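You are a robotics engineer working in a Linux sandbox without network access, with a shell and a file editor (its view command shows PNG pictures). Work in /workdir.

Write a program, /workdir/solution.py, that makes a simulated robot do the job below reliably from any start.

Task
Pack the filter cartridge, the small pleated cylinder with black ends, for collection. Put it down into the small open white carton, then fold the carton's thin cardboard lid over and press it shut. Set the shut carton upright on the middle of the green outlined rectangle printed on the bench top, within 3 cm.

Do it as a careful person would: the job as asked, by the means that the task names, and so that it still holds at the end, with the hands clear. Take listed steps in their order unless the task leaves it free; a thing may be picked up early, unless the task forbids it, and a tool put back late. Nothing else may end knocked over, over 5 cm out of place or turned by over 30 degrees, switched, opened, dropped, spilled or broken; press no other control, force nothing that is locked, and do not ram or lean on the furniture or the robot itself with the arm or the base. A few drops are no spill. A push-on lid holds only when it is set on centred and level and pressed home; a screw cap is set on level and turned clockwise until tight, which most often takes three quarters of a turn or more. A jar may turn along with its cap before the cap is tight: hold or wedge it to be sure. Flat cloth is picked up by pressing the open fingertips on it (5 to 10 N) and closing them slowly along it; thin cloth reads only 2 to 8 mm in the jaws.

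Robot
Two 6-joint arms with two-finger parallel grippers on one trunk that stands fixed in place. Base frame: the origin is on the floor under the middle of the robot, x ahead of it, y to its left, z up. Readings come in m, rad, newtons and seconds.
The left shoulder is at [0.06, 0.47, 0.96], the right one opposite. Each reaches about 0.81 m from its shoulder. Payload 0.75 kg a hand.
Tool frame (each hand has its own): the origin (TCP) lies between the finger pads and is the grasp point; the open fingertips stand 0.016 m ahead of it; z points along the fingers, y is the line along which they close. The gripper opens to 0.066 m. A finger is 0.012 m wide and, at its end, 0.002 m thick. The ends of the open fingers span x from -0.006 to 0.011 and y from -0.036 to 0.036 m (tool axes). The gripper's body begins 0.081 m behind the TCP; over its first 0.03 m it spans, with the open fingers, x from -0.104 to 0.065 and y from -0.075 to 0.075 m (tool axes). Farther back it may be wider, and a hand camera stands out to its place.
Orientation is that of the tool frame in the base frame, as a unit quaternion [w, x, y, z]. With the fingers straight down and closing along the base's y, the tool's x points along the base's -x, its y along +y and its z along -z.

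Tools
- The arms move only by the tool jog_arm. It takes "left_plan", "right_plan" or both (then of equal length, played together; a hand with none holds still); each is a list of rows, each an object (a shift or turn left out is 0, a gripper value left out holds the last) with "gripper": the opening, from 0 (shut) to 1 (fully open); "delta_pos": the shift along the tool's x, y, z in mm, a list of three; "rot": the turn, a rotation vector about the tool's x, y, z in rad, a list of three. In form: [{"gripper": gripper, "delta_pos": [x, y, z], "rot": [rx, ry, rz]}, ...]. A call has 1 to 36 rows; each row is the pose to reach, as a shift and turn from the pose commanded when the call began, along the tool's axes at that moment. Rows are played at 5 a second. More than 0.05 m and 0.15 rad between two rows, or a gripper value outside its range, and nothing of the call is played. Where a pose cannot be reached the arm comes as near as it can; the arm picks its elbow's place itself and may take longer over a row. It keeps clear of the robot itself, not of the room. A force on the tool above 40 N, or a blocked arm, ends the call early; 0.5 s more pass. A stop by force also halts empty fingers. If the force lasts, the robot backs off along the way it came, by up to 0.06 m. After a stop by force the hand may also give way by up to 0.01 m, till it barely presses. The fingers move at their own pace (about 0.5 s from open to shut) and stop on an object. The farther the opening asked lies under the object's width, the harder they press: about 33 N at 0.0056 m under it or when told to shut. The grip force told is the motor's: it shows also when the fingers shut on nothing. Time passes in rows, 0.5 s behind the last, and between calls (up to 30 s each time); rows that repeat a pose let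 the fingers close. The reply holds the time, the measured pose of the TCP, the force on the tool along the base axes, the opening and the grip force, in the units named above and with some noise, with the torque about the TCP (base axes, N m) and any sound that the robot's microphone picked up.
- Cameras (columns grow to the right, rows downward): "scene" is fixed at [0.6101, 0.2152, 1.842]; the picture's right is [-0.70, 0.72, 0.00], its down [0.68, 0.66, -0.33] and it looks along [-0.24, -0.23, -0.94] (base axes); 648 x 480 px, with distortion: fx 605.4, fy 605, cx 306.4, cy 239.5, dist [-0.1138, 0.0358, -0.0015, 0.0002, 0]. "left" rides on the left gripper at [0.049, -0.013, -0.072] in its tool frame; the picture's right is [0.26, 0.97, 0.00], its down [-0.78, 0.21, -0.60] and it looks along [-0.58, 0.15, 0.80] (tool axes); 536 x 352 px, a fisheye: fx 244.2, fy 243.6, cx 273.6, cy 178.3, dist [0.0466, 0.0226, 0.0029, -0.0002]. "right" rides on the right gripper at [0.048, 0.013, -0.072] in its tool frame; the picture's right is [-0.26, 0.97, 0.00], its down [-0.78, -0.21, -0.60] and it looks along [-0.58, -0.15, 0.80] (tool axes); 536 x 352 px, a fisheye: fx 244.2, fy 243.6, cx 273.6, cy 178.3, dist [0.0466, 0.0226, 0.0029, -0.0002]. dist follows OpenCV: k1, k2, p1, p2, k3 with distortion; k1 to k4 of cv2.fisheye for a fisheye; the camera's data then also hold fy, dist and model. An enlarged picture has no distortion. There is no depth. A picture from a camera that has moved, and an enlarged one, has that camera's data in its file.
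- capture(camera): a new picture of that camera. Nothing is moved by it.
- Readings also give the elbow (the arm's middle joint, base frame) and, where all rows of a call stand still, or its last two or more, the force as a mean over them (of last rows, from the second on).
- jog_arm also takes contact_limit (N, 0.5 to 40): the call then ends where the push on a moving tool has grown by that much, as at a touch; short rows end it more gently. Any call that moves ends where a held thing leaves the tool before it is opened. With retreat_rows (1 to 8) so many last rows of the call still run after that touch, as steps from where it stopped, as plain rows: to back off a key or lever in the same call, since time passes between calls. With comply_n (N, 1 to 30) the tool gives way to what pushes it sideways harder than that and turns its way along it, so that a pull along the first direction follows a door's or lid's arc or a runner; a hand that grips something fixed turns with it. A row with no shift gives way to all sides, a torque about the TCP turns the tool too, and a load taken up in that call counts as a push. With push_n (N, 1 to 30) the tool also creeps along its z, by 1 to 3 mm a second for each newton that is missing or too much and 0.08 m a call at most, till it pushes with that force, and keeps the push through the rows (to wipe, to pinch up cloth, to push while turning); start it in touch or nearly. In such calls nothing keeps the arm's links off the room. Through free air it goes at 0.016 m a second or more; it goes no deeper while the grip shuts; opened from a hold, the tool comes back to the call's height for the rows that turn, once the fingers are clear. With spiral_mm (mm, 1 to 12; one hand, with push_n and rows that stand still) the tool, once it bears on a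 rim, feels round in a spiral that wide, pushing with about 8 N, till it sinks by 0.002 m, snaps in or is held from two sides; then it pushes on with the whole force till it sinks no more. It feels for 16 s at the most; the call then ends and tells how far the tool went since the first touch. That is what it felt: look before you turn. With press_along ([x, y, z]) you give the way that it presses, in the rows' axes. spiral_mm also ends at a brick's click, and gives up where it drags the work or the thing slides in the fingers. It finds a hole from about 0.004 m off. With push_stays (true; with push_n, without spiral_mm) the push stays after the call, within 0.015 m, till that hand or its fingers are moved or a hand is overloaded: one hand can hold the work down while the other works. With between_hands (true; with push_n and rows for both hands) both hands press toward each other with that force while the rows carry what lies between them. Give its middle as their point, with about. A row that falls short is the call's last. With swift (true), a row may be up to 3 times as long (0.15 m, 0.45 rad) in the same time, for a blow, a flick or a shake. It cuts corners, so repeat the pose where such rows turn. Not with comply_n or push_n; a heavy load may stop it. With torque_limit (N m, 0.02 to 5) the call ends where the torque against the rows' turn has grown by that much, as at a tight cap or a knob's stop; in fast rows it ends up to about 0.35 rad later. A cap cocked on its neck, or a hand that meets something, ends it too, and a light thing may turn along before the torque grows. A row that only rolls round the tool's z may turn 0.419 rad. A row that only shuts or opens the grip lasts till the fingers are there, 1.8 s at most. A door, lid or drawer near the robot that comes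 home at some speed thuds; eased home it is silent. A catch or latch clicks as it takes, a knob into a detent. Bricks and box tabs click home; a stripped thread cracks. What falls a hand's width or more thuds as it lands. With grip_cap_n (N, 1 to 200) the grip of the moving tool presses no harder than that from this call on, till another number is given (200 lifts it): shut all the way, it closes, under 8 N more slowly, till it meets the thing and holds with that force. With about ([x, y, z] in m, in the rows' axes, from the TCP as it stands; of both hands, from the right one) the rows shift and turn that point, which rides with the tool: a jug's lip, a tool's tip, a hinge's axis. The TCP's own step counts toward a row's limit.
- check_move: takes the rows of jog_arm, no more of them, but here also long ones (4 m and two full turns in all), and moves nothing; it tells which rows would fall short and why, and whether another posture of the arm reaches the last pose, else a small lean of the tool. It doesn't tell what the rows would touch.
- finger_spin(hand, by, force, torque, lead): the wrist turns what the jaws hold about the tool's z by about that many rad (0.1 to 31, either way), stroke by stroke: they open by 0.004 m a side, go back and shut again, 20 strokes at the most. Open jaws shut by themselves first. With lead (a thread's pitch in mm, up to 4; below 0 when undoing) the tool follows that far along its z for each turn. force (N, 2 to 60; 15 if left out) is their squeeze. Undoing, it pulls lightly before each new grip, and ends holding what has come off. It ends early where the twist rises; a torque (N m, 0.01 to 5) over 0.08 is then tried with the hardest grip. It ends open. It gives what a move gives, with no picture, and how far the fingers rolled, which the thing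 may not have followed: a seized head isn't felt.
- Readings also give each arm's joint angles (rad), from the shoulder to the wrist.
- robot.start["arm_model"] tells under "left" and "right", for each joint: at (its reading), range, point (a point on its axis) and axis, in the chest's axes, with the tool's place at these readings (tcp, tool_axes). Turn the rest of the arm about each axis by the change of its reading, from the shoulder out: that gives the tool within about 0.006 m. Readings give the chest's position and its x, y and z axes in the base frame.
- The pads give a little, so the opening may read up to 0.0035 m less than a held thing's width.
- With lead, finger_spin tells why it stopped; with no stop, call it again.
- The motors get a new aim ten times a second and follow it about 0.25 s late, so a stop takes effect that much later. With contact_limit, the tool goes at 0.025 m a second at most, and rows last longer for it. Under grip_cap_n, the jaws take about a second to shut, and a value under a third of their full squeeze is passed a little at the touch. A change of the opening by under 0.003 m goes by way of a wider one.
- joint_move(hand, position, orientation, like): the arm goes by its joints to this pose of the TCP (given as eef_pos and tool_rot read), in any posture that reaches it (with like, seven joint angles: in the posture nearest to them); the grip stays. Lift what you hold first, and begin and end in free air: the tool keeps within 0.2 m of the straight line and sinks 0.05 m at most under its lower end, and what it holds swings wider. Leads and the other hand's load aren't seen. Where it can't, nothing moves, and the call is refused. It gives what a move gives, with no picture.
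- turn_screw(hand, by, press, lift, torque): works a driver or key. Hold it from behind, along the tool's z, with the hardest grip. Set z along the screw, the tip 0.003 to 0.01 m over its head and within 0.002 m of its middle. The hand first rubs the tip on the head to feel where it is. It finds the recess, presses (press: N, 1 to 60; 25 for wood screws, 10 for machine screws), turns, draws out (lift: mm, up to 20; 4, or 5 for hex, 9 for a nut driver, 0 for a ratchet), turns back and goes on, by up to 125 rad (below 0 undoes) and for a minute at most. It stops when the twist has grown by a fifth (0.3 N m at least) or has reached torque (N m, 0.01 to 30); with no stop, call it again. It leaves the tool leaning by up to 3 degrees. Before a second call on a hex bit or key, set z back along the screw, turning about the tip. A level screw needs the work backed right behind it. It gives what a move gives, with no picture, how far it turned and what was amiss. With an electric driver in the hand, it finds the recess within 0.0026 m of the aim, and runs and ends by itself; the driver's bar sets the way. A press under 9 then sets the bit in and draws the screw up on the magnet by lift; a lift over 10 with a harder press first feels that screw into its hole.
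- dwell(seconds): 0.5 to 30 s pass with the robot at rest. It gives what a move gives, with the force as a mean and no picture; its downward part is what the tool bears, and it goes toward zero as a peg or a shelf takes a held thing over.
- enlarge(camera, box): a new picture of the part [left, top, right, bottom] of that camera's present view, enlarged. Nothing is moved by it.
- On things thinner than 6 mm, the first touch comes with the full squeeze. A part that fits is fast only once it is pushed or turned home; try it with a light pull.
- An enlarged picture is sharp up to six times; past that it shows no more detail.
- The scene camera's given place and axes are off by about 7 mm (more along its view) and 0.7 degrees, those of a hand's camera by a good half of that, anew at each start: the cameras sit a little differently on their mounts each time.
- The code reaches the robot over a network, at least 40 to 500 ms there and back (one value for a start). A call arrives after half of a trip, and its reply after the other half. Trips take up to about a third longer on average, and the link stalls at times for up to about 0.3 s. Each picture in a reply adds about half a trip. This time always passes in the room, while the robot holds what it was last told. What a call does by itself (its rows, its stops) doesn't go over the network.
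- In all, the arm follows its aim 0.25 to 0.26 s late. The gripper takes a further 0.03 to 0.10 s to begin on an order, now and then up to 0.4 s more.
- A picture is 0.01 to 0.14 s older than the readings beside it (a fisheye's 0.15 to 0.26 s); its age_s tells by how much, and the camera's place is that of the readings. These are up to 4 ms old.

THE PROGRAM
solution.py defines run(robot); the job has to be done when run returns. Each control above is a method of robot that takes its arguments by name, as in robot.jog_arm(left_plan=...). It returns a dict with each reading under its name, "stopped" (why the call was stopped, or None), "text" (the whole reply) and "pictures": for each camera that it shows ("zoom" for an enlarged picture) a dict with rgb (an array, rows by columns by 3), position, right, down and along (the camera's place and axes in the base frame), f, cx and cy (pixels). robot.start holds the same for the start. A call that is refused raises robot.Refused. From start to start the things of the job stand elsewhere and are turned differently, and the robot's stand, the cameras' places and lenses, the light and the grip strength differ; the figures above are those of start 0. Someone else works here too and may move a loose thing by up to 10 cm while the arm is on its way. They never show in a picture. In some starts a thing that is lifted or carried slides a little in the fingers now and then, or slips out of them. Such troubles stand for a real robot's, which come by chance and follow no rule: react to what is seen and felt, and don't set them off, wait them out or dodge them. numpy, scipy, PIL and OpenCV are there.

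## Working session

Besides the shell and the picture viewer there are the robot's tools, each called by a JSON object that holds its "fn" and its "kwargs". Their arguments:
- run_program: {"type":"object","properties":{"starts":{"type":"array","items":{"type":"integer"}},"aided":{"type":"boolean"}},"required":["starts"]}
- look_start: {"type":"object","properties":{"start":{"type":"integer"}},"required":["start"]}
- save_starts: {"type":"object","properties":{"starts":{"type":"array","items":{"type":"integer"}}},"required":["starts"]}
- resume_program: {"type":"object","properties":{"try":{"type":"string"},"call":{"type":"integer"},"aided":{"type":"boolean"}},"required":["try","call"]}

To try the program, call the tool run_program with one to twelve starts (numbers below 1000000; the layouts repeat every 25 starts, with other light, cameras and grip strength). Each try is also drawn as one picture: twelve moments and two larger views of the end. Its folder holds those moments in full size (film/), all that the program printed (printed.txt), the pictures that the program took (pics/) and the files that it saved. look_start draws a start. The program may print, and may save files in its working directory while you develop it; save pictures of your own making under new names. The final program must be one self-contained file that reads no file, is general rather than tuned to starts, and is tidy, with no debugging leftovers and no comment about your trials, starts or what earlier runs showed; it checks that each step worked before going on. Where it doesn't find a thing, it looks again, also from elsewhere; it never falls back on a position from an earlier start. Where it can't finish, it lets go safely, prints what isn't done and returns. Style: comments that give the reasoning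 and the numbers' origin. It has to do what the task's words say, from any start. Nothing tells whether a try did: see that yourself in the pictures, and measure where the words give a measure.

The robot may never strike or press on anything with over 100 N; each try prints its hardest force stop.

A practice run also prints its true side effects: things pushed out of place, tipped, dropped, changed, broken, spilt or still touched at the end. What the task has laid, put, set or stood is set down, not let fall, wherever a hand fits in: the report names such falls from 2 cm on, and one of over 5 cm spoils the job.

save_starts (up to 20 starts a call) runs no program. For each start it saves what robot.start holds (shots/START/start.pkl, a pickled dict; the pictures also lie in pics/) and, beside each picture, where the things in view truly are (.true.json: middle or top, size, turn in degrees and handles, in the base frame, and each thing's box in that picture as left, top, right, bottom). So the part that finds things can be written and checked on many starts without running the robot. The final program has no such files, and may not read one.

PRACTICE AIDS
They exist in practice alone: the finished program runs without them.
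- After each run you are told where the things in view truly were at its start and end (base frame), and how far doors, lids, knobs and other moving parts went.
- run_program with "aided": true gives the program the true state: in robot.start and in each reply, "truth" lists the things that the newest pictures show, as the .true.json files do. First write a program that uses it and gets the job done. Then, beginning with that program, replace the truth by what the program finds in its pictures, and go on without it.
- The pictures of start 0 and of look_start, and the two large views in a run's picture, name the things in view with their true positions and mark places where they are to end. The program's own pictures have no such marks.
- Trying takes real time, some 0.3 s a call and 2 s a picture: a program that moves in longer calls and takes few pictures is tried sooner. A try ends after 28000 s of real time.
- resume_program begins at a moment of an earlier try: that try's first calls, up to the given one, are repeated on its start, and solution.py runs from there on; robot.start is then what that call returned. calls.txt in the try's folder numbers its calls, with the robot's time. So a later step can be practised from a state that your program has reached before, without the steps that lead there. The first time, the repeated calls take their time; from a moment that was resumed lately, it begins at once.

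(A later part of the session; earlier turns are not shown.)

View /workdir/dev/check_shoves.png

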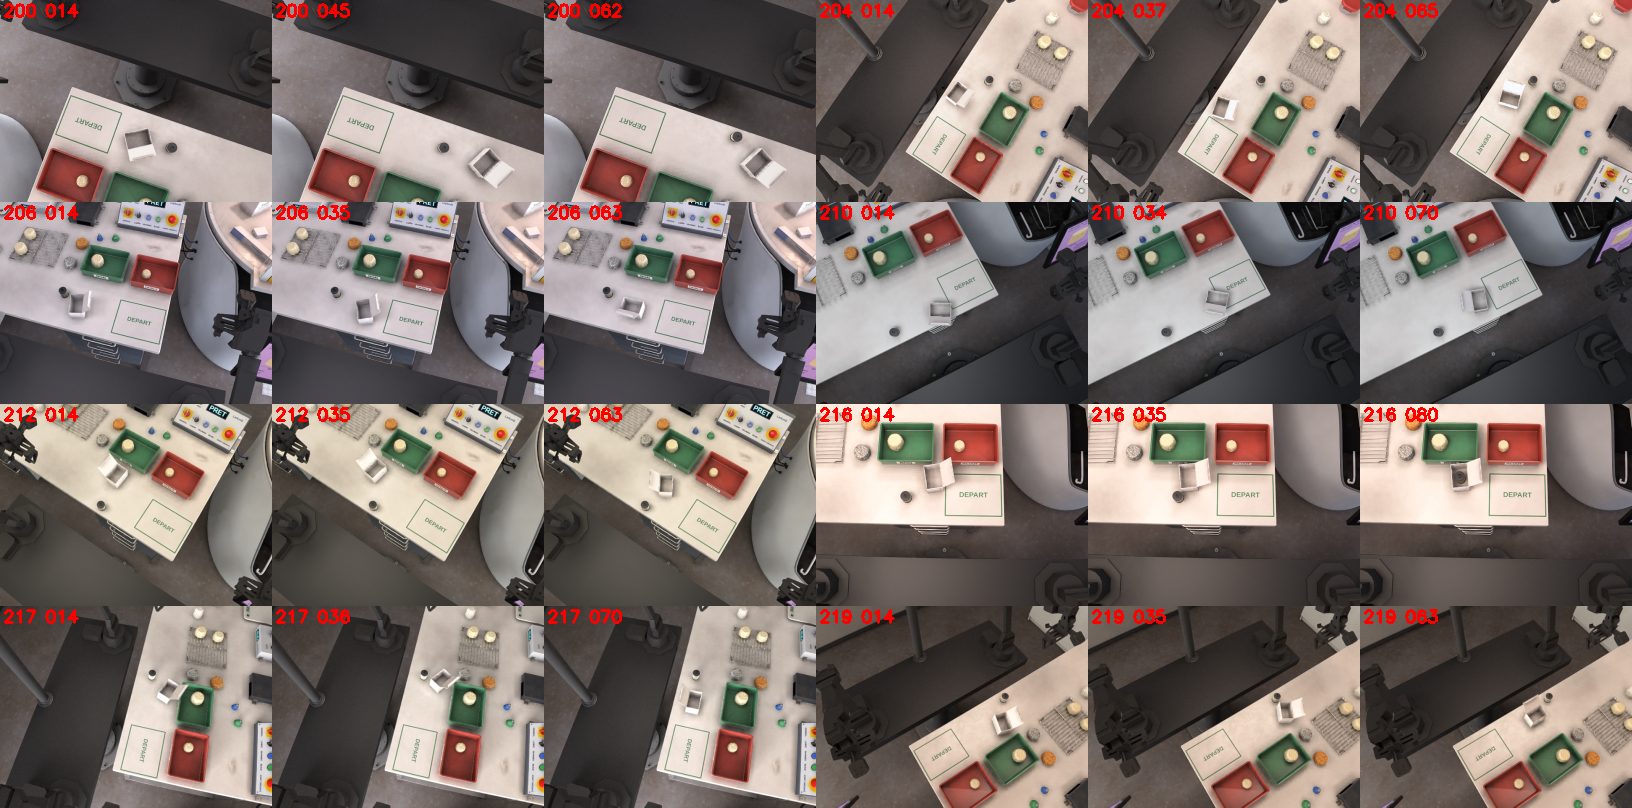

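View /workdir/runs/031_start216/film.png

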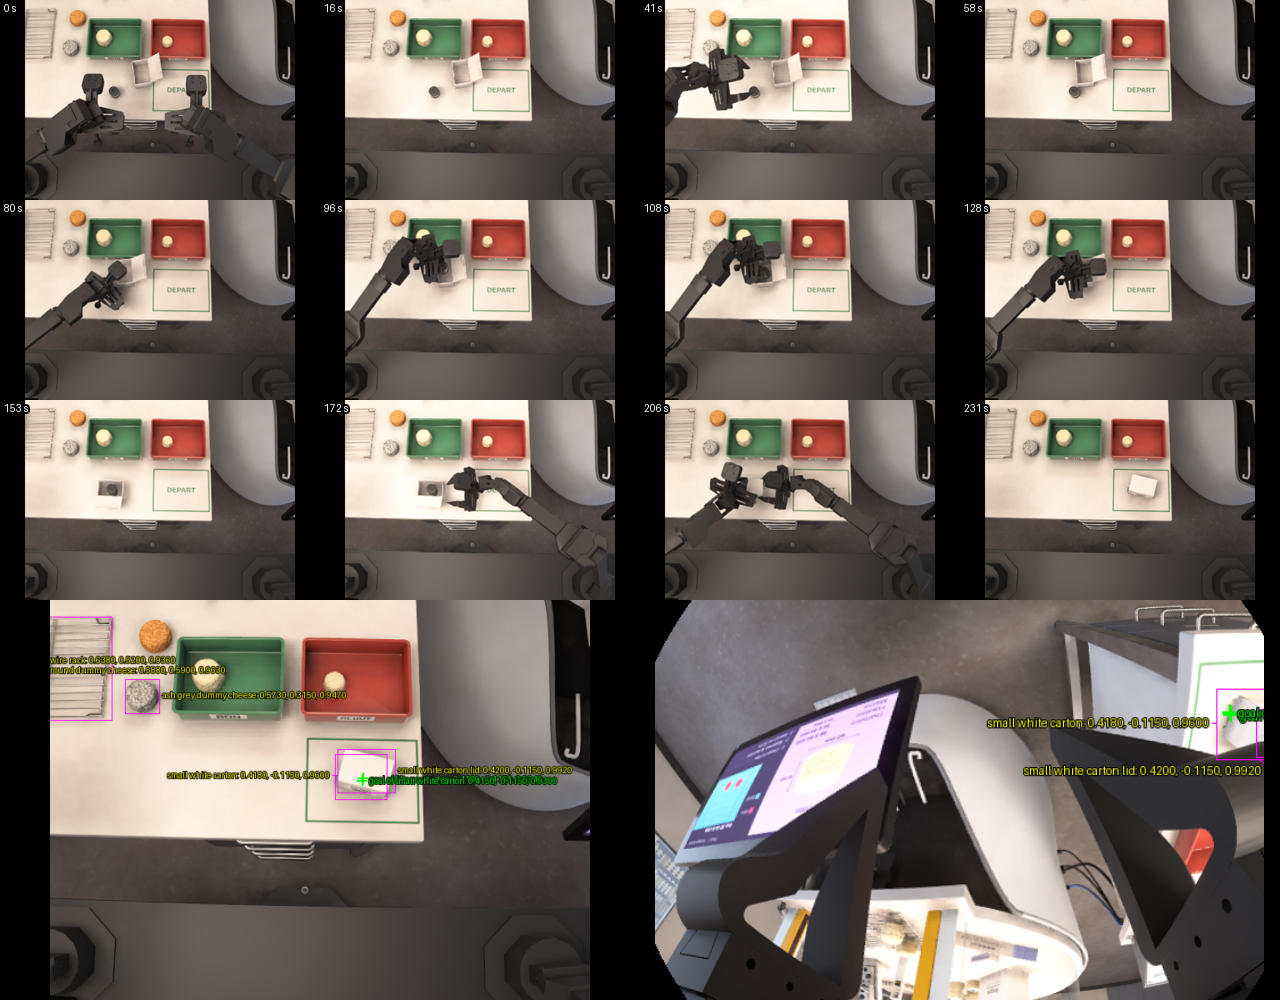

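{"fn": "run_program", "kwargs": {"starts": [224,3017,48210,91733,150462,277905,364848,502391,618274,733519,845006,990123]}}

```text
start 224: the program ran to its end; ended at 196 s after 136 calls; force stops 0; side effects: none; picture: runs/032_start224/film.png
truly, at the start (base frame, m): filter cartridge middle [0.341, 0.195, 0.955], turned -159.0 degrees; small white carton top [0.351, -0.015, 0.934], turned -175.0 degrees; small white carton lid middle [0.355, -0.065, 1.016], turned to 130.0 degrees (shut 0.0, open 150.0); small white carton middle [0.351, -0.015, 0.96], turned -175.0 degrees; green pick-up mark top [0.415, -0.115, 0.93], turned -90.0 degrees; pass tray middle [0.597, 0.14, 0.955], turned -90.0 degrees; reject tray middle [0.597, -0.1, 0.955], turned -90.0 degrees; round dummy cheese middle [0.607, 0.185, 0.954], turned -90.0 degrees; undersized dummy cheese middle [0.597, -0.06, 0.947], turned -90.0 degrees; top right drawer middle [0.479, 0.055, 0.798], slid to 0.0 (shut 0.0, open 0.38); ash grey dummy cheese middle [0.567, 0.315, 0.947], turned -90.0 degrees
truly, at the end (base frame, m): small white carton top [0.414, -0.115, 0.934], turned 76.0 degrees; small white carton lid middle [0.415, -0.115, 0.992], turned to -0.0 degrees (shut 0.0, open 150.0); small white carton middle [0.414, -0.115, 0.96], turned 76.0 degrees; green pick-up mark top [0.415, -0.115, 0.93], turned -90.0 degrees; round dummy cheese middle [0.582, 0.59, 0.963], turned -90.0 degrees; ash grey dummy cheese middle [0.567, 0.315, 0.947], turned -90.0 degrees; wire rack middle [0.632, 0.52, 0.936], turned -89.0 degrees; tall white dummy cheese middle [0.557, 0.74, 0.959], turned -90.0 degrees; round dummy cheese middle [0.682, 0.585, 0.962], turned -60.0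 degrees
truly, parts that move: small white carton lid turns from 0 (shut) to 150 (open) degrees: 130 at the start, -0 to 130.2 on the way, -0 at the end; top right drawer slides from 0 (shut) to 380 (open) mm: 0 at the start, 0 to 0 on the way, 0 at the end; second right drawer slides from 0 (shut) to 380 (open) mm: 0 at the start, 0 to 0 on the way, 0 at the end
Moving the carton with the left hand.
Putting the cartridge in with the left hand.
Looking again: the left hand does not find the cartridge where it was.
Putting the cartridge in with the left hand.
Folding the lid over.
Setting the carton on the rectangle.
Done: the shut carton stands 0 mm from the rectangle's middle.

start 3017: the program ran to its end; ended at 211 s after 117 calls; force stops 0; side effects: none; picture: runs/032_start3017/film.png
truly, at the start (base frame, m): filter cartridge middle [0.328, 0.209, 0.955], turned 32.0 degrees; small white carton top [0.419, 0.134, 0.934], turned -113.0 degrees; small white carton lid middle [0.465, 0.115, 1.016], turned to 130.0 degrees (shut 0.0, open 150.0); small white carton middle [0.419, 0.134, 0.96], turned -113.0 degrees; green pick-up mark top [0.365, -0.165, 0.93], turned -90.0 degrees; ash grey dummy cheese middle [0.527, 0.265, 0.947], turned -90.0 degrees; round dummy cheese middle [0.567, 0.135, 0.954], turned -90.0 degrees; pass tray middle [0.557, 0.09, 0.955], turned -90.0 degrees; round dummy cheese middle [0.542, 0.54, 0.963], turned -90.0 degrees; wire rack middle [0.592, 0.47, 0.936], turned -89.0 degrees; flat orange dummy cheese middle [0.657, 0.25, 0.944], turned -90.0 degrees
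truly, at the end (base frame, m): small white carton top [0.367, -0.161, 0.934], turned 90.0 degrees; small white carton lid middle [0.368, -0.161, 0.992], turned to -0.0 degrees (shut 0.0, open 150.0); small white carton middle [0.367, -0.161, 0.96], turned 90.0 degrees; green pick-up mark top [0.365, -0.165, 0.93], turned -90.0 degrees; round dummy cheese middle [0.542, 0.54, 0.963], turned -90.0 degrees; wire rack middle [0.592, 0.47, 0.936], turned -89.0 degrees; tall white dummy cheese middle [0.517, 0.69, 0.959], turned -90.0 degrees; ash grey dummy cheese middle [0.527, 0.265, 0.947], turned -90.0 degrees; round dummy cheese middle [0.642, 0.535, 0.962], turned -60.0 degrees
truly, parts that move: small white carton lid turns from 0 (shut) to 150 (open) degrees: 130 at the start, -0 to 130.6 on the way, -0 at the end; top right drawer slides from 0 (shut) to 380 (open) mm: 0 at the start, 0 to 0 on the way, 0 at the end; second right drawer slides from 0 (shut) to 380 (open) mm: 0 at the start, 0 to 0 on the way, 0 at the end
Moving the carton with the left hand.
Putting the cartridge in with the left hand.
Folding the lid over.
Setting the carton on the rectangle.
Done: the shut carton stands 3 mm from the rectangle's middle.

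start 48210: the program ran to its end; ended at 316 s after 207 calls; force stops 0; side effects: none; picture: runs/032_start48210/film.png
truly, at the start (base frame, m): filter cartridge middle [0.454, 0.163, 0.955], turned -58.0 degrees; small white carton top [0.449, -0.057, 0.934], turned 62.0 degrees; small white carton lid middle [0.404, -0.034, 1.016], turned to 130.0 degrees (shut 0.0, open 150.0); small white carton middle [0.449, -0.057, 0.96], turned 62.0 degrees; green pick-up mark top [0.515, -0.215, 0.93], turned -90.0 degrees
truly, at the end (base frame, m): small white carton lid middle [0.509, -0.223, 0.992], turned to -0.0 degrees (shut 0.0, open 150.0); small white carton middle [0.509, -0.221, 0.96], turned -1.0 degrees
truly, parts that move: small white carton lid turns from 0 (shut) to 150 (open) degrees: 130 at the start, -0 to 130.3 on the way, -0 at the end; top right drawer slides from 0 (shut) to 380 (open) mm: 0 at the start, 0 to 0 on the way, 0 at the end; second right drawer slides from 0 (shut) to 380 (open) mm: 0 at the start, 0 to 0 on the way, 0 at the end
Moving the carton with the right hand.
Moving the carton with the left hand.
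Putting the cartridge in with the left hand.
Looking again: the left hand does not find the cartridge where it was.
Putting the cartridge in with the left hand.
Moving the carton with the left hand.
Folding the lid over.
Setting the carton on the rectangle.
Done: the shut carton stands 10 mm from the rectangle's middle.

start 91733: the program ran to its end; ended at 205 s after 133 calls; force stops 0; side effects: none; picture: runs/032_start91733/film.png
truly, at the start (base frame, m): filter cartridge middle [0.27, 0.057, 0.955], turned 180.0 degrees; small white carton top [0.414, 0.127, 0.934], turned 89.0 degrees; small white carton lid middle [0.364, 0.128, 1.016], turned to 130.0 degrees (shut 0.0, open 150.0); small white carton middle [0.414, 0.127, 0.96], turned 89.0 degrees; green pick-up mark top [0.365, -0.165, 0.93], turned -90.0 degrees; ash grey dummy cheese middle [0.608, 0.265, 0.947], turned -90.0 degrees; top right drawer middle [0.429, 0.005, 0.798], slid to 0.0 (shut 0.0, open 0.38); round dummy cheese middle [0.648, 0.135, 0.954], turned -90.0 degrees; pass tray middle [0.638, 0.09, 0.955], turned -90.0 degrees; undersized dummy cheese middle [0.638, -0.11, 0.947], turned -90.0 degrees; reject tray middle [0.638, -0.15, 0.955], turned -90.0 degrees
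truly, at the end (base frame, m): small white carton top [0.369, -0.169, 0.934], turned 73.0 degrees; small white carton lid middle [0.371, -0.169, 0.992], turned to -0.0 degrees (shut 0.0, open 150.0); small white carton middle [0.369, -0.169, 0.96], turned 73.0 degrees; green pick-up mark top [0.365, -0.165, 0.93], turned -90.0 degrees; round dummy cheese middle [0.623, 0.54, 0.963], turned -90.0 degrees; tall white dummy cheese middle [0.598, 0.69, 0.959], turned -90.0 degrees; ash grey dummy cheese middle [0.608, 0.265, 0.947], turned -90.0 degrees; wire rack middle [0.673, 0.47, 0.936], turned -89.0 degrees
truly, parts that move: small white carton lid turns from 0 (shut) to 150 (open) degrees: 130 at the start, -0 to 130.1 on the way, -0 at the end; top right drawer slides from 0 (shut) to 380 (open) mm: 0 at the start, 0 to 0 on the way, 0 at the end; gauge power key slides from 0 (shut) to 2 (open) mm: -0 at the start, -0 to -0 on the way, -0 at the end; second right drawer slides from 0 (shut) to 380 (open) mm: 0 at the start, 0 to 0 on the way, 0 at the end
Putting the cartridge in with the left hand.
Looking again: the left hand does not find the cartridge where it was.
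Moving the carton with the left hand.
Putting the cartridge in with the left hand.
Folding the lid over.
Setting the carton on the rectangle.
Done: the shut carton stands 6 mm from the rectangle's middle.

start 150462: the program ran to its end; ended at 183 s after 126 calls; force stops 0; side effects: none; picture: runs/032_start150462/film.png
truly, at the start (base frame, m): filter cartridge middle [0.332, 0.166, 0.955], turned 41.0 degrees; small white carton top [0.49, 0.188, 0.934], turned -3.0 degrees; small white carton lid middle [0.493, 0.238, 1.016], turned to 130.0 degrees (shut 0.0, open 150.0); small white carton middle [0.49, 0.188, 0.96], turned -3.0 degrees; green pick-up mark top [0.415, -0.115, 0.93], turned -90.0 degrees; ash grey dummy cheese middle [0.62, 0.368, 0.947], turned -90.0 degrees; round dummy cheese middle [0.66, 0.238, 0.954], turned -90.0 degrees; pass tray middle [0.65, 0.193, 0.955], turned -90.0 degrees; top right drawer middle [0.479, 0.055, 0.798], slid to 0.0 (shut 0.0, open 0.38)
truly, at the end (base frame, m): small white carton top [0.418, -0.116, 0.934], turned 16.0 degrees; small white carton lid middle [0.418, -0.117, 0.992], turned to -0.0 degrees (shut 0.0, open 150.0); small white carton middle [0.418, -0.116, 0.96], turned 16.0 degrees; green pick-up mark top [0.415, -0.115, 0.93], turned -90.0 degrees; ash grey dummy cheese middle [0.62, 0.368, 0.947], turned -90.0 degrees; round dummy cheese middle [0.635, 0.643, 0.963], turned -90.0 degrees
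truly, parts that move: small white carton lid turns from 0 (shut) to 150 (open) degrees: 130 at the start, -0 to 130.1 on the way, -0 at the end; top right drawer slides from 0 (shut) to 380 (open) mm: 0 at the start, 0 to 0 on the way, 0 at the end; second right drawer slides from 0 (shut) to 380 (open) mm: 0 at the start, 0 to 0 on the way, 0 at the end
Moving the carton with the left hand.
Putting the cartridge in with the left hand.
Folding the lid over.
Setting the carton on the rectangle.
Done: the shut carton stands 4 mm from the rectangle's middle.

start 277905: the program ran to its end; ended at 179 s after 120 calls; force stops 0; side effects: none; picture: runs/032_start277905/film.png
truly, at the start (base frame, m): filter cartridge middle [0.352, 0.31, 0.955], turned -146.0 degrees; small white carton top [0.339, 0.14, 0.934], turned -30.0 degrees; small white carton lid middle [0.364, 0.183, 1.016], turned to 130.0 degrees (shut 0.0, open 150.0); small white carton middle [0.339, 0.14, 0.96], turned -30.0 degrees; green pick-up mark top [0.415, -0.115, 0.93], turned -90.0 degrees; ash grey dummy cheese middle [0.568, 0.315, 0.947], turned -90.0 degrees; round dummy cheese middle [0.608, 0.185, 0.954], turned -90.0 degrees; pass tray middle [0.598, 0.14, 0.955], turned -90.0 degrees; round dummy cheese middle [0.583, 0.59, 0.963], turned -90.0 degrees
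truly, at the end (base frame, m): small white carton top [0.419, -0.115, 0.934], turned 73.0 degrees; small white carton lid middle [0.42, -0.115, 0.992], turned to -0.0 degrees (shut 0.0, open 150.0); small white carton middle [0.419, -0.115, 0.96], turned 73.0 degrees; green pick-up mark top [0.415, -0.115, 0.93], turned -90.0 degrees; round dummy cheese middle [0.583, 0.59, 0.963], turned -90.0 degrees; ash grey dummy cheese middle [0.568, 0.315, 0.947], turned -90.0 degrees; wire rack middle [0.633, 0.52, 0.936], turned -89.0 degrees; tall white dummy cheese middle [0.558, 0.74, 0.959], turned -90.0 degrees; round dummy cheese middle [0.683, 0.585, 0.962], turned -60.0 degrees
truly, parts that move: small white carton lid turns from 0 (shut) to 150 (open) degrees: 130 at the start, -0 to 130.7 on the way, -0 at the end; top right drawer slides from 0 (shut) to 380 (open) mm: 0 at the start, 0 to 0 on the way, 0 at the end; second right drawer slides from 0 (shut) to 380 (open) mm: 0 at the start, 0 to 0 on the way, 0 at the end
Moving the carton with the left hand.
Putting the cartridge in with the left hand.
Folding the lid over.
Setting the carton on the rectangle.
Done: the shut carton stands 6 mm from the rectangle's middle.

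start 364848: the program ran to its end; ended at 124 s after 78 calls; force stops 0; side effects: none; picture: runs/032_start364848/film.png
truly, at the start (base frame, m): filter cartridge middle [0.325, 0.148, 0.955], turned -62.0 degrees; small white carton top [0.296, 0.075, 0.934], turned -5.0 degrees; small white carton lid middle [0.3, 0.125, 1.016], turned to 130.0 degrees (shut 0.0, open 150.0); small white carton middle [0.296, 0.075, 0.96], turned -5.0 degrees; green pick-up mark top [0.365, -0.165, 0.93], turned -90.0 degrees; ash grey dummy cheese middle [0.515, 0.265, 0.947], turned -90.0 degrees; round dummy cheese middle [0.555, 0.135, 0.954], turned -90.0 degrees; pass tray middle [0.545, 0.09, 0.955], turned -90.0 degrees; flat orange dummy cheese middle [0.645, 0.25, 0.944], turned -90.0 degrees; wire rack middle [0.58, 0.47, 0.936], turned -89.0 degrees; undersized dummy cheese middle [0.545, -0.11, 0.947], turned -90.0 degrees
truly, at the end (base frame, m): filter cartridge middle [0.362, 0.286, 0.959], turned -50.0 degrees; small white carton lid middle [0.362, 0.337, 1.016], turned to 130.1 degrees (shut 0.0, open 150.0); small white carton middle [0.362, 0.287, 0.96], turned 0.0 degrees; green pick-up mark top [0.365, -0.165, 0.93], turned -90.0 degrees; wire rack middle [0.58, 0.47, 0.936], turned -89.0 degrees; ash grey dummy cheese middle [0.515, 0.265, 0.947], turned -90.0 degrees
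truly, parts that move: small white carton lid turns from 0 (shut) to 150 (open) degrees: 130 at the start, 130 to 130.1 on the way, 130.1 at the end; top right drawer slides from 0 (shut) to 380 (open) mm: 0 at the start, 0 to 0 on the way, 0 at the end; second right drawer slides from 0 (shut) to 380 (open) mm: 0 at the start, 0 to 0 on the way, 0 at the end
Moving the carton with the left hand.
Putting the cartridge in with the left hand.
Not finished: the lid is not shut; the carton is not on the middle of the rectangle.

start 502391: the program ran to its end; ended at 229 s after 150 calls; force stops 0; side effects: none; picture: runs/032_start502391/film.png
truly, at the start (base frame, m): filter cartridge middle [0.397, 0.133, 0.955], turned 79.0 degrees; small white carton top [0.466, 0.034, 0.934], turned -171.0 degrees; small white carton lid middle [0.474, -0.016, 1.016], turned to 130.0 degrees (shut 0.0, open 150.0); small white carton middle [0.466, 0.034, 0.96], turned -171.0 degrees; green pick-up mark top [0.415, -0.115, 0.93], turned -90.0 degrees; reject tray middle [0.603, -0.1, 0.955], turned -90.0 degrees; undersized dummy cheese middle [0.603, -0.06, 0.947], turned -90.0 degrees; pass tray middle [0.603, 0.14, 0.955], turned -90.0 degrees; round dummy cheese middle [0.613, 0.185, 0.954], turned -90.0 degrees; top right drawer middle [0.479, 0.055, 0.798], slid to 0.0 (shut 0.0, open 0.38); ash grey dummy cheese middle [0.573, 0.315, 0.947], turned -90.0 degrees
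truly, at the end (base frame, m): small white carton top [0.416, -0.116, 0.934], turned 76.0 degrees; small white carton lid middle [0.418, -0.116, 0.992], turned to -0.0 degrees (shut 0.0, open 150.0); small white carton middle [0.416, -0.116, 0.96], turned 76.0 degrees; green pick-up mark top [0.415, -0.115, 0.93], turned -90.0 degrees; round dummy cheese middle [0.588, 0.59, 0.963], turned -90.0 degrees; ash grey dummy cheese middle [0.573, 0.315, 0.947], turned -90.0 degrees; wire rack middle [0.638, 0.52, 0.936], turned -89.0 degrees; tall white dummy cheese middle [0.563, 0.74, 0.959], turned -90.0 degrees
truly, parts that move: small white carton lid turns from 0 (shut) to 150 (open) degrees: 130 at the start, -0 to 130.5 on the way, -0 at the end; top right drawer slides from 0 (shut) to 380 (open) mm: 0 at the start, 0 to 0 on the way, 0 at the end; second right drawer slides from 0 (shut) to 380 (open) mm: 0 at the start, 0 to 0 on the way, 0 at the end
Moving the cartridge with the left hand.
Moving the carton with the left hand.
Putting the cartridge in with the left hand.
Folding the lid over.
Setting the carton on the rectangle.
Done: the shut carton stands 2 mm from the rectangle's middle.

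start 618274: the program ran to its end; ended at 212 s after 141 calls; force stops 0; side effects: none; picture: runs/032_start618274/film.png
truly, at the start (base frame, m): filter cartridge middle [0.341, 0.195, 0.955], turned -159.0 degrees; small white carton top [0.351, -0.015, 0.934], turned -175.0 degrees; small white carton lid middle [0.355, -0.065, 1.016], turned to 130.0 degrees (shut 0.0, open 150.0); small white carton middle [0.351, -0.015, 0.96], turned -175.0 degrees; green pick-up mark top [0.415, -0.115, 0.93], turned -90.0 degrees; reject tray middle [0.597, -0.1, 0.955], turned -90.0 degrees; undersized dummy cheese middle [0.597, -0.06, 0.947], turned -90.0 degrees; pass tray middle [0.597, 0.14, 0.955], turned -90.0 degrees; round dummy cheese middle [0.607, 0.185, 0.954], turned -90.0 degrees; ash grey dummy cheese middle [0.567, 0.315, 0.947], turned -90.0 degrees; top right drawer middle [0.479, 0.055, 0.798], slid to 0.0 (shut 0.0, open 0.38)
truly, at the end (base frame, m): small white carton top [0.418, -0.116, 0.934], turned 74.0 degrees; small white carton lid middle [0.419, -0.116, 0.992], turned to -0.0 degrees (shut 0.0, open 150.0); small white carton middle [0.418, -0.116, 0.96], turned 74.0 degrees; green pick-up mark top [0.415, -0.115, 0.93], turned -90.0 degrees; round dummy cheese middle [0.582, 0.59, 0.963], turned -90.0 degrees; ash grey dummy cheese middle [0.567, 0.315, 0.947], turned -90.0 degrees; wire rack middle [0.632, 0.52, 0.936], turned -89.0 degrees; tall white dummy cheese middle [0.557, 0.74, 0.959], turned -90.0 degrees; round dummy cheese middle [0.682, 0.585, 0.962], turned -60.0 degrees
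truly, parts that move: small white carton lid turns from 0 (shut) to 150 (open) degrees: 130 at the start, -0 to 130.2 on the way, -0 at the end; top right drawer slides from 0 (shut) to 380 (open) mm: 0 at the start, 0 to 0 on the way, 0 at the end; second right drawer slides from 0 (shut) to 380 (open) mm: 0 at the start, 0 to 0 on the way, 0 at the end
Moving the carton with the left hand.
Moving the carton with the left hand.
Putting the cartridge in with the left hand.
Folding the lid over.
Setting the carton on the rectangle.
Done: the shut carton stands 5 mm from the rectangle's middle.

start 733519: the program ran to its end; ended at 187 s after 119 calls; force stops 0; side effects: none; picture: runs/032_start733519/film.png
truly, at the start (base frame, m): filter cartridge middle [0.347, 0.213, 0.955], turned -59.0 degrees; small white carton top [0.454, 0.11, 0.934], turned -18.0 degrees; small white carton lid middle [0.469, 0.158, 1.016], turned to 130.0 degrees (shut 0.0, open 150.0); small white carton middle [0.454, 0.11, 0.96], turned -18.0 degrees; green pick-up mark top [0.415, -0.215, 0.93], turned -90.0 degrees; ash grey dummy cheese middle [0.581, 0.215, 0.947], turned -90.0 degrees; round dummy cheese middle [0.621, 0.085, 0.954], turned -90.0 degrees; pass tray middle [0.611, 0.04, 0.955], turned -90.0 degrees
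truly, at the end (base frame, m): small white carton top [0.418, -0.215, 0.934], turned 74.0 degrees; small white carton lid middle [0.42, -0.216, 0.992], turned to -0.0 degrees (shut 0.0, open 150.0); small white carton middle [0.418, -0.215, 0.96], turned 74.0 degrees; green pick-up mark top [0.415, -0.215, 0.93], turned -90.0 degrees; round dummy cheese middle [0.596, 0.49, 0.963], turned -90.0 degrees; tall white dummy cheese middle [0.571, 0.64, 0.959], turned -90.0 degrees; wire rack middle [0.646, 0.42, 0.936], turned -89.0 degrees; ash grey dummy cheese middle [0.581, 0.215, 0.947], turned -90.0 degrees; round dummy cheese middle [0.696, 0.485, 0.962], turned -60.0 degrees
truly, parts that move: small white carton lid turns from 0 (shut) to 150 (open) degrees: 130 at the start, -0 to 130.1 on the way, -0 at the end; top right drawer slides from 0 (shut) to 380 (open) mm: 0 at the start, 0 to 0 on the way, 0 at the end; second right drawer slides from 0 (shut) to 380 (open) mm: 0 at the start, 0 to 0 on the way, 0 at the end
Moving the carton with the left hand.
Putting the cartridge in with the left hand.
Folding the lid over.
Setting the carton on the rectangle.
Done: the shut carton stands 5 mm from the rectangle's middle.

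start 845006: the program ran to its end; ended at 215 s after 134 calls; force stops 0; side effects: none; picture: runs/032_start845006/film.png
truly, at the start (base frame, m): filter cartridge middle [0.406, 0.199, 0.955], turned -124.0 degrees; small white carton top [0.354, 0.11, 0.934], turned -167.0 degrees; small white carton lid middle [0.365, 0.061, 1.016], turned to 130.0 degrees (shut 0.0, open 150.0); small white carton middle [0.354, 0.11, 0.96], turned -167.0 degrees; green pick-up mark top [0.365, -0.165, 0.93], turned -90.0 degrees; ash grey dummy cheese middle [0.57, 0.232, 0.947], turned -90.0 degrees; round dummy cheese middle [0.61, 0.102, 0.954], turned -90.0 degrees; round dummy cheese middle [0.585, 0.507, 0.963], turned -90.0 degrees; pass tray middle [0.6, 0.057, 0.955], turned -90.0 degrees; wire rack middle [0.635, 0.437, 0.936], turned -89.0 degrees; flat orange dummy cheese middle [0.7, 0.217, 0.944], turned -90.0 degrees
truly, at the end (base frame, m): small white carton top [0.367, -0.168, 0.934], turned 74.0 degrees; small white carton lid middle [0.369, -0.169, 0.992], turned to -0.0 degrees (shut 0.0, open 150.0); small white carton middle [0.367, -0.168, 0.96], turned 74.0 degrees; green pick-up mark top [0.365, -0.165, 0.93], turned -90.0 degrees; round dummy cheese middle [0.585, 0.507, 0.963], turned -90.0 degrees; tall white dummy cheese middle [0.56, 0.657, 0.959], turned -90.0 degrees; wire rack middle [0.635, 0.437, 0.936], turned -89.0 degrees; ash grey dummy cheese middle [0.57, 0.232, 0.947], turned -90.0 degrees; round dummy cheese middle [0.685, 0.502, 0.962], turned -60.0 degrees
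truly, parts that move: small white carton lid turns from 0 (shut) to 150 (open) degrees: 130 at the start, -0 to 130.1 on the way, -0 at the end; top right drawer slides from 0 (shut) to 380 (open) mm: 0 at the start, 0 to 0 on the way, 0 at the end; second right drawer slides from 0 (shut) to 380 (open) mm: 0 at the start, 0 to 0 on the way, 0 at the end
Moving the carton with the left hand.
Looking again: the left hand does not find the carton where it was.
Moving the carton with the left hand.
Putting the cartridge in with the left hand.
Folding the lid over.
Setting the carton on the rectangle.
Done: the shut carton stands 7 mm from the rectangle's middle.

start 990123: the program ran to its end; ended at 320 s after 222 calls; force stops 0; side effects: none; picture: runs/032_start990123/film.png
truly, at the start (base frame, m): filter cartridge middle [0.325, 0.148, 0.955], turned -62.0 degrees; small white carton top [0.296, 0.075, 0.934], turned -5.0 degrees; small white carton lid middle [0.3, 0.125, 1.016], turned to 130.0 degrees (shut 0.0, open 150.0); small white carton middle [0.296, 0.075, 0.96], turned -5.0 degrees; green pick-up mark top [0.365, -0.165, 0.93], turned -90.0 degrees; ash grey dummy cheese middle [0.515, 0.265, 0.947], turned -90.0 degrees; round dummy cheese middle [0.555, 0.135, 0.954], turned -90.0 degrees; pass tray middle [0.545, 0.09, 0.955], turned -90.0 degrees; flat orange dummy cheese middle [0.645, 0.25, 0.944], turned -90.0 degrees; top right drawer middle [0.429, 0.005, 0.798], slid to 0.0 (shut 0.0, open 0.38); wire rack middle [0.58, 0.47, 0.936], turned -89.0 degrees; undersized dummy cheese middle [0.545, -0.11, 0.947], turned -90.0 degrees
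truly, at the end (base frame, m): small white carton top [0.363, -0.171, 0.934], turned 73.0 degrees; small white carton lid middle [0.365, -0.171, 0.992], turned to -0.0 degrees (shut 0.0, open 150.0); small white carton middle [0.363, -0.171, 0.96], turned 73.0 degrees; green pick-up mark top [0.365, -0.165, 0.93], turned -90.0 degrees; round dummy cheese middle [0.53, 0.54, 0.963], turned -90.0 degrees; wire rack middle [0.58, 0.47, 0.936], turned -89.0 degrees; ash grey dummy cheese middle [0.515, 0.265, 0.947], turned -90.0 degrees; round dummy cheese middle [0.63, 0.535, 0.962], turned -60.0 degrees
truly, parts that move: small white carton lid turns from 0 (shut) to 150 (open) degrees: 130 at the start, -0 to 130.7 on the way, -0 at the end; top right drawer slides from 0 (shut) to 380 (open) mm: 0 at the start, 0 to 0 on the way, 0 at the end; second right drawer slides from 0 (shut) to 380 (open) mm: 0 at the start, 0 to 0 on the way, 0 at the end
Moving the carton with the left hand.
Looking again: the left hand does not find the carton where it was.
Moving the carton with the right hand.
Moving the carton with the right hand.
Moving the cartridge with the left hand.
Moving the carton with the left hand.
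Putting the cartridge in with the left hand.
Folding the lid over.
Setting the carton on the rectangle.
Done: the shut carton stands 6 mm from the rectangle's middle.
```

View /workdir/runs/032_start364848/film.png

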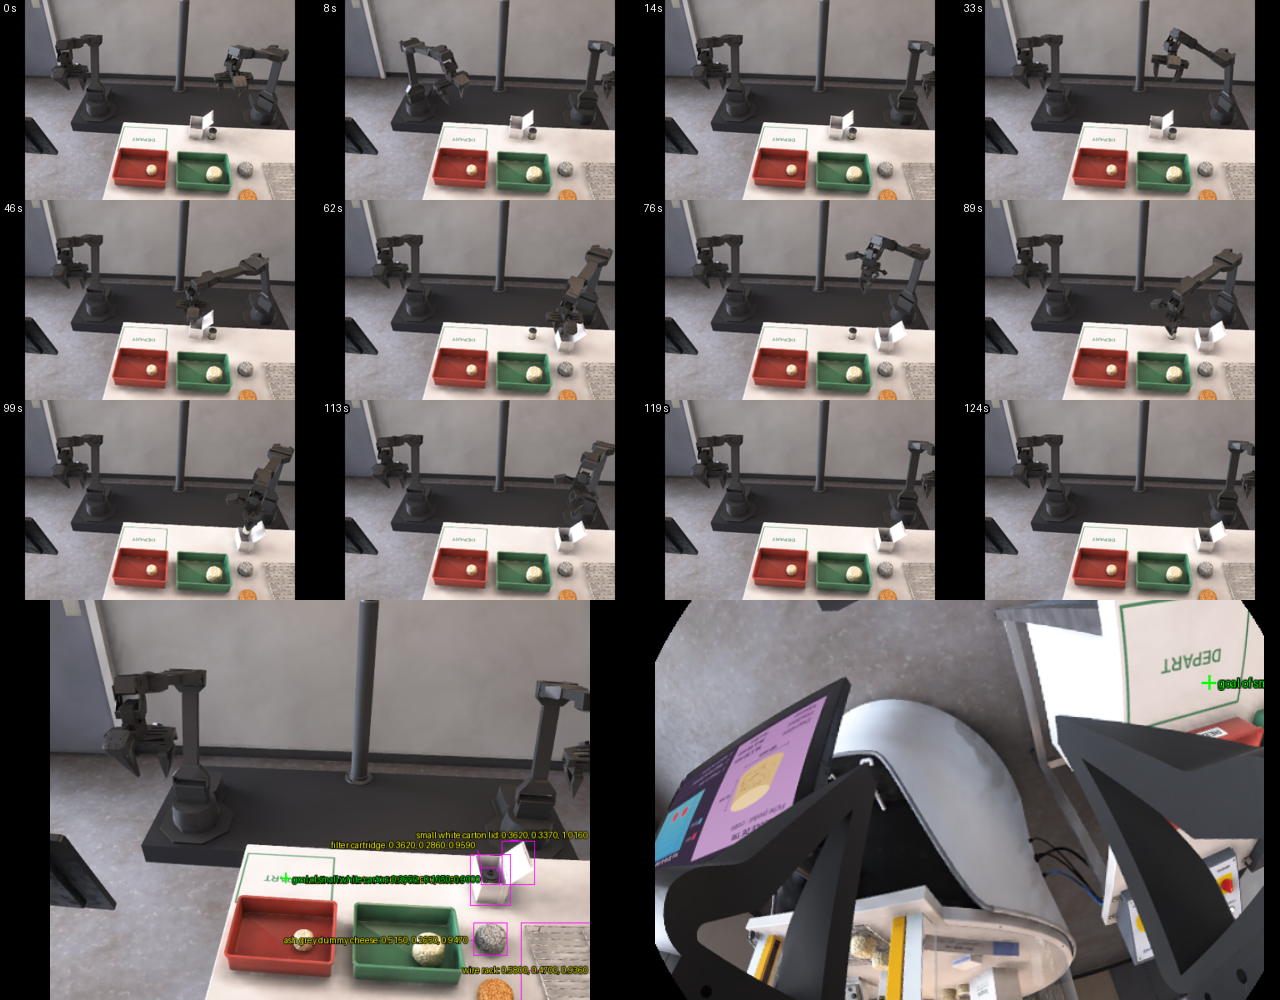

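```bash
cd /workdir; cp solution.py dev/solution_final_a.py; mkdir -p dev/bak3; cp dev/p*.py dev/bak3/; ls runs/032_start364848/pics | grep png | tr '\n' ' '; echo; tail -22 runs/032_start364848/calls.txt | tr '\n' ';'; echo; cat dev/s2.py; echo ------; cat dev/s1.py
```

```text
000_left.png 000_right.png 000_scene.png 003_scene.png 008_right.png 009_right.png 010_zoom.png 014_scene.png 015_zoom.png 017_zoom.png 022_left.png 023_left.png 024_zoom.png 030_left.png 031_zoom.png 046_scene.png 047_zoom.png 048_zoom.png 053_left.png 054_zoom.png 058_left.png 059_zoom.png 066_left.png 067_zoom.png 068_zoom.png 071_left.png 073_zoom.png 074_zoom.png 086_scene.png 087_zoom.png 088_zoom.png 089_scene.png 090_zoom.png 091_zoom.png 092_scene.png 093_zoom.png 094_zoom.png 
57 99.1 s dwell;58 99.3 s capture;59 99.6 s enlarge;60 100.0 s enlarge;61 101.3 s jog_arm;62 104.4 s jog_arm;63 105.7 s jog_arm;64 107.2 s jog_arm;65 109.5 s jog_arm;66 110.9 s jog_arm;67 112.8 s jog_arm;68 114.7 s joint_move;69 116.2 s jog_arm;70 116.4 s capture;71 116.7 s enlarge;72 118.1 s enlarge;73 118.9 s capture;74 119.2 s enlarge;75 120.6 s enlarge;76 121.6 s capture;77 121.9 s enlarge;78 123.5 s enlarge;
# offline planner simulation on made-up layouts
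exec(open('s1.py').read().split("def one")[0])
def one(s):
    rng=np.random.default_rng(s)
    m=np.array([rng.choice([0.365,0.415,0.465,0.515],p=[.4,.3,.18,.12]),rng.choice([-0.265,-0.215,-0.165,-0.115,-0.065,-0.015],p=[.08,.2,.3,.26,.1,.06])])
    if s>=1000: m[0]=0.515
    M=pose(rot_z(np.pi/2),[*m,BENCH_Z]); x=m[0]+rng.uniform(0.09,0.21)
    B=FakeBench(M,[((x+0.1,m[1]+0.12),(0.1,0.245)),((x+0.04,m[1]+0.43),(0.04,0.04)),((x+0.14,m[1]+0.66),(0.14,0.15))])
    def ok(xy,r): return B.at(B.to_edge,xy)>-0.002+r*0.3 and B.at(B.to_things,xy)>r
    while True:
        c=m+rng.uniform([-0.08,0.05],[0.1,0.33]); k=m+rng.uniform([-0.09,0.17],[0.14,0.45])
        C=Carton(carton_at(c,rng.uniform(0,7)),130); K=Cartridge(standing_at(k))
        if ok(c,0.06) and B.at(B.to_edge,k)>-0.01 and B.at(B.to_things,k)>0.035 and np.linalg.norm(c-k)>0.078 and c[0]<0.54 and k[0]<0.56 and abs(c[1]-0.05)<0.15 and k[1]>0.0: break
    J=Sim(B,M,C,K); J.rng=rng; t=time.time()
    head='%d m(%.2f,%.2f) x%.2f (%.2f,%.2f,%.0f) k(%.2f,%.2f) '%(s,*m,x,*J.carton.pose[:2,3],np.degrees(bearing(J.carton.pose[:3,0])),*K.pose[:2,3])
    for i in range(14):
        if J.delivered: break
        ok=(J.deliver if J.shut else J.close if J.packed else J.pack)()
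        if not ok and J.bold: J.log.append('STUCK'); break
        J.bold=not ok
        if J.bold: J.log.append('bold')
    return head+' | '.join(J.log)+' %.0fs'%(time.time()-t),J.delivered,len(J.log)
if __name__=='__main__':
    from multiprocessing import Pool
    cv2.setNumThreads(1)
    R=Pool(2).map(one,eval(sys.argv[1]),1)
    lim=int(sys.argv[2]) if len(sys.argv)>2 else 0
    for o,ok,n in R:
        if not ok or n>lim: print('' if ok else 'FAIL',o)
    print(sum(r[1] for r in R),len(R),np.bincount([r[2] for r in R]))
------
# offline planner simulation
import sys,pickle,json,time,glob
import os
exec(open(os.environ.get('CORE','core.py')).read())
np.set_printoptions(linewidth=200,suppress=True,precision=2)
def tru(s):
    d=json.load(open(f'../shots/{s}/pics/000_scene.true.json')); return {t['name']+('_top' if 'top' in t else ''):t for t in d['things']}
class FakeBench(Bench):
    def __init__(s,mark,things):
        g=bench_grid(CELL); s.to_edge=np.min(g[...,:2]-(mark[:2,3]-[0.082,0.1065]),axis=2); t=np.zeros(g.shape[:2],np.uint8)
        for c,h in things: t|=np.all(np.abs(g[...,:2]-c)<h,axis=2)
        s.to_things=CELL*cv2.distanceTransform(1-t,cv2.DIST_L2,5)
def world(s):
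    d=pickle.load(open(f'../shots/{s}/start.pkl','rb')); tr=tru(s); p=Picture(d['pictures']['scene']); M=pose(rot_z(np.pi/2),tr['green pick-up mark_top']['top'])
    # tray front from the red pixels
    g=bench_grid(CELL); top=p.sample(p.rgb,p.project(g)); red=(top[...,0]>1.7*top[...,1])&(top[...,0]>60)&(np.abs(g[...,1]-M[1,3])<0.08); x=np.percentile(g[...,0][red],0.5) if red.sum()>20 else 0.68
    things=[((x+0.1,M[1,3]+0.12),(0.1,0.245)),((x+0.04,M[1,3]+0.43),(0.04,0.04)),((x+0.14,M[1,3]+0.66),(0.14,0.15))]
    b=tr['small white carton']; c=tr.get('filter cartridge',{'centre':[0.33,0.21]})
    return d,M,FakeBench(M,things),Carton(carton_at(b['centre'],rad(b['yaw'])),130),Cartridge(standing_at(c['centre']))
class Sim(Job):
    def __init__(s,bench,mark,carton,cart):
        s.bench,s.mark,s.carton,s.cartridge=bench,mark,carton,cart; s.packed=s.shut=s.delivered=s.bold=False; s.log=[]; s.tried=[]; s.failed=[]; s.unsuited=[]
    def d(s,h,route,goal,T): return '%s w%.0f t%.0f c%.1f n%d h%.0f ->(%.2f,%.2f,%.0f)'%(h.hand[0],h.width*1e3,np.degrees(np.arcsin(-h.pose[2,0])),h.cost,len(route),(route[0]-T)[2,3]*1e3,*goal[:2,3],np.degrees(wrap(bearing(goal[:3,1])-np.pi/2)))
    def move(s,thing,plan):
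        if plan is None: return False
        s.log.append(thing.name[:5].upper()+' '+s.d(*plan,thing.pose)); goal=shifted(plan[2],[*s.rng.normal(0,0.003,2),0])
        if thing.name=='carton':
            s.carton=Carton(goal@pose(rot_z(s.rng.normal(0,0.03)),0),thing.lid)
            if s.packed: s.cartridge=Cartridge(standing_at(goal[:2,3],BENCH_Z+FLOOR))
            if s.shut and s.off_centre()<0.02: s.delivered=True
        else: s.cartridge=Cartridge(standing_at(goal[:2,3]) if lean(goal)<0.7 else goal)
        return True
    def insert(s,*plan): s.log.append('IN '+s.d(*plan,s.cartridge.pose)[:-17]); s.packed=True; s.unsuited=[]; s.cartridge=Cartridge(plan[2]); return True
    def close(s):
        plan=s.plan_fold(s.carton)
        if plan is None: return Job.close(s)
        s.shut=True; s.carton=Carton(s.carton.pose,0); p=s.plan(s.carton,[plan[0]],s.on_mark(),0,None); s.log.append('FOLD c%.1f %.1f '%(plan[0].cost,strain('left',plan[1]).max())+('deliver %.0f n%d'%(np.degrees(bearing(p[2][:3,0])),len(p[1])) if p else 'NO-DELIVER')); s.delivered=p is not None; return True
def one(a):
    s,mode=a; d,M,B,C,K=world(s%25); rng=np.random.default_rng(s)
    def ok(xy,r): return B.at(B.to_edge,xy)>r-0.025 and B.at(B.to_things,xy)>r
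    for _ in range(999):
        C2,K2=C,K; v=rng.uniform(0.03,0.1)*rot_z(rng.uniform(0,7))[:2,0]
        if mode=='carton': C2=Carton(carton_at(C.pose[:2,3]+v,rng.uniform(0,7)),130)
        if mode=='cart': K2=Cartridge(standing_at(K.pose[:2,3]+v))
        if mode=='lying': K2=Cartridge(lying_at((K.pose[:2,3]+C.pose[:2,3])/2+v,rng.uniform(0,7)))
        if mode=='' or (C2 is C or ok(C2.pose[:2,3],0.05)) and ok(K2.pose[:2,3],0.025) and box_distance(apply(inverse(C2.pose),K2.points),*C2.body).min()>0.005: break
    J=Sim(B,M,C2,K2); J.rng=rng; t=time.time()
    if mode=='shut': J.packed=J.shut=True; J.carton=Carton(carton_at(C.pose[:2,3],rng.uniform(0,7)),0); J.cartridge=Cartridge(standing_at(C.pose[:2,3],BENCH_Z+FLOOR))
    if mode=='packed': J.packed=True; J.carton=Carton(carton_at(C.pose[:2,3],rng.uniform(0,7)),130); J.cartridge=Cartridge(standing_at(C.pose[:2,3],BENCH_Z+FLOOR))
    head='%d (%.2f,%.2f,%.0f) k(%.2f,%.2f) '%(s,*J.carton.pose[:2,3],np.degrees(bearing(J.carton.pose[:3,0])),*K2.pose[:2,3])
    for i in range(10):
        if J.delivered: break
        ok=(J.deliver if J.shut else J.close if J.packed else J.pack)()
        if not ok and J.bold: J.log.append('STUCK'); break
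        J.bold=not ok
        if J.bold: J.log.append('bold')
    return head+' | '.join(J.log)+' %.0fs'%(time.time()-t),J.delivered,len(J.log)
if __name__=='__main__':
    from multiprocessing import Pool
    cv2.setNumThreads(1)
    R=Pool(2).map(one,[(s,sys.argv[2] if len(sys.argv)>2 else '') for s in eval(sys.argv[1])],1)
    lim=int(sys.argv[3]) if len(sys.argv)>3 else 0
    for o,ok,n in R:
        if not ok or n>lim: print(o)
    print(sum(r[1] for r in R),len(R),np.bincount([r[2] for r in R]))
```

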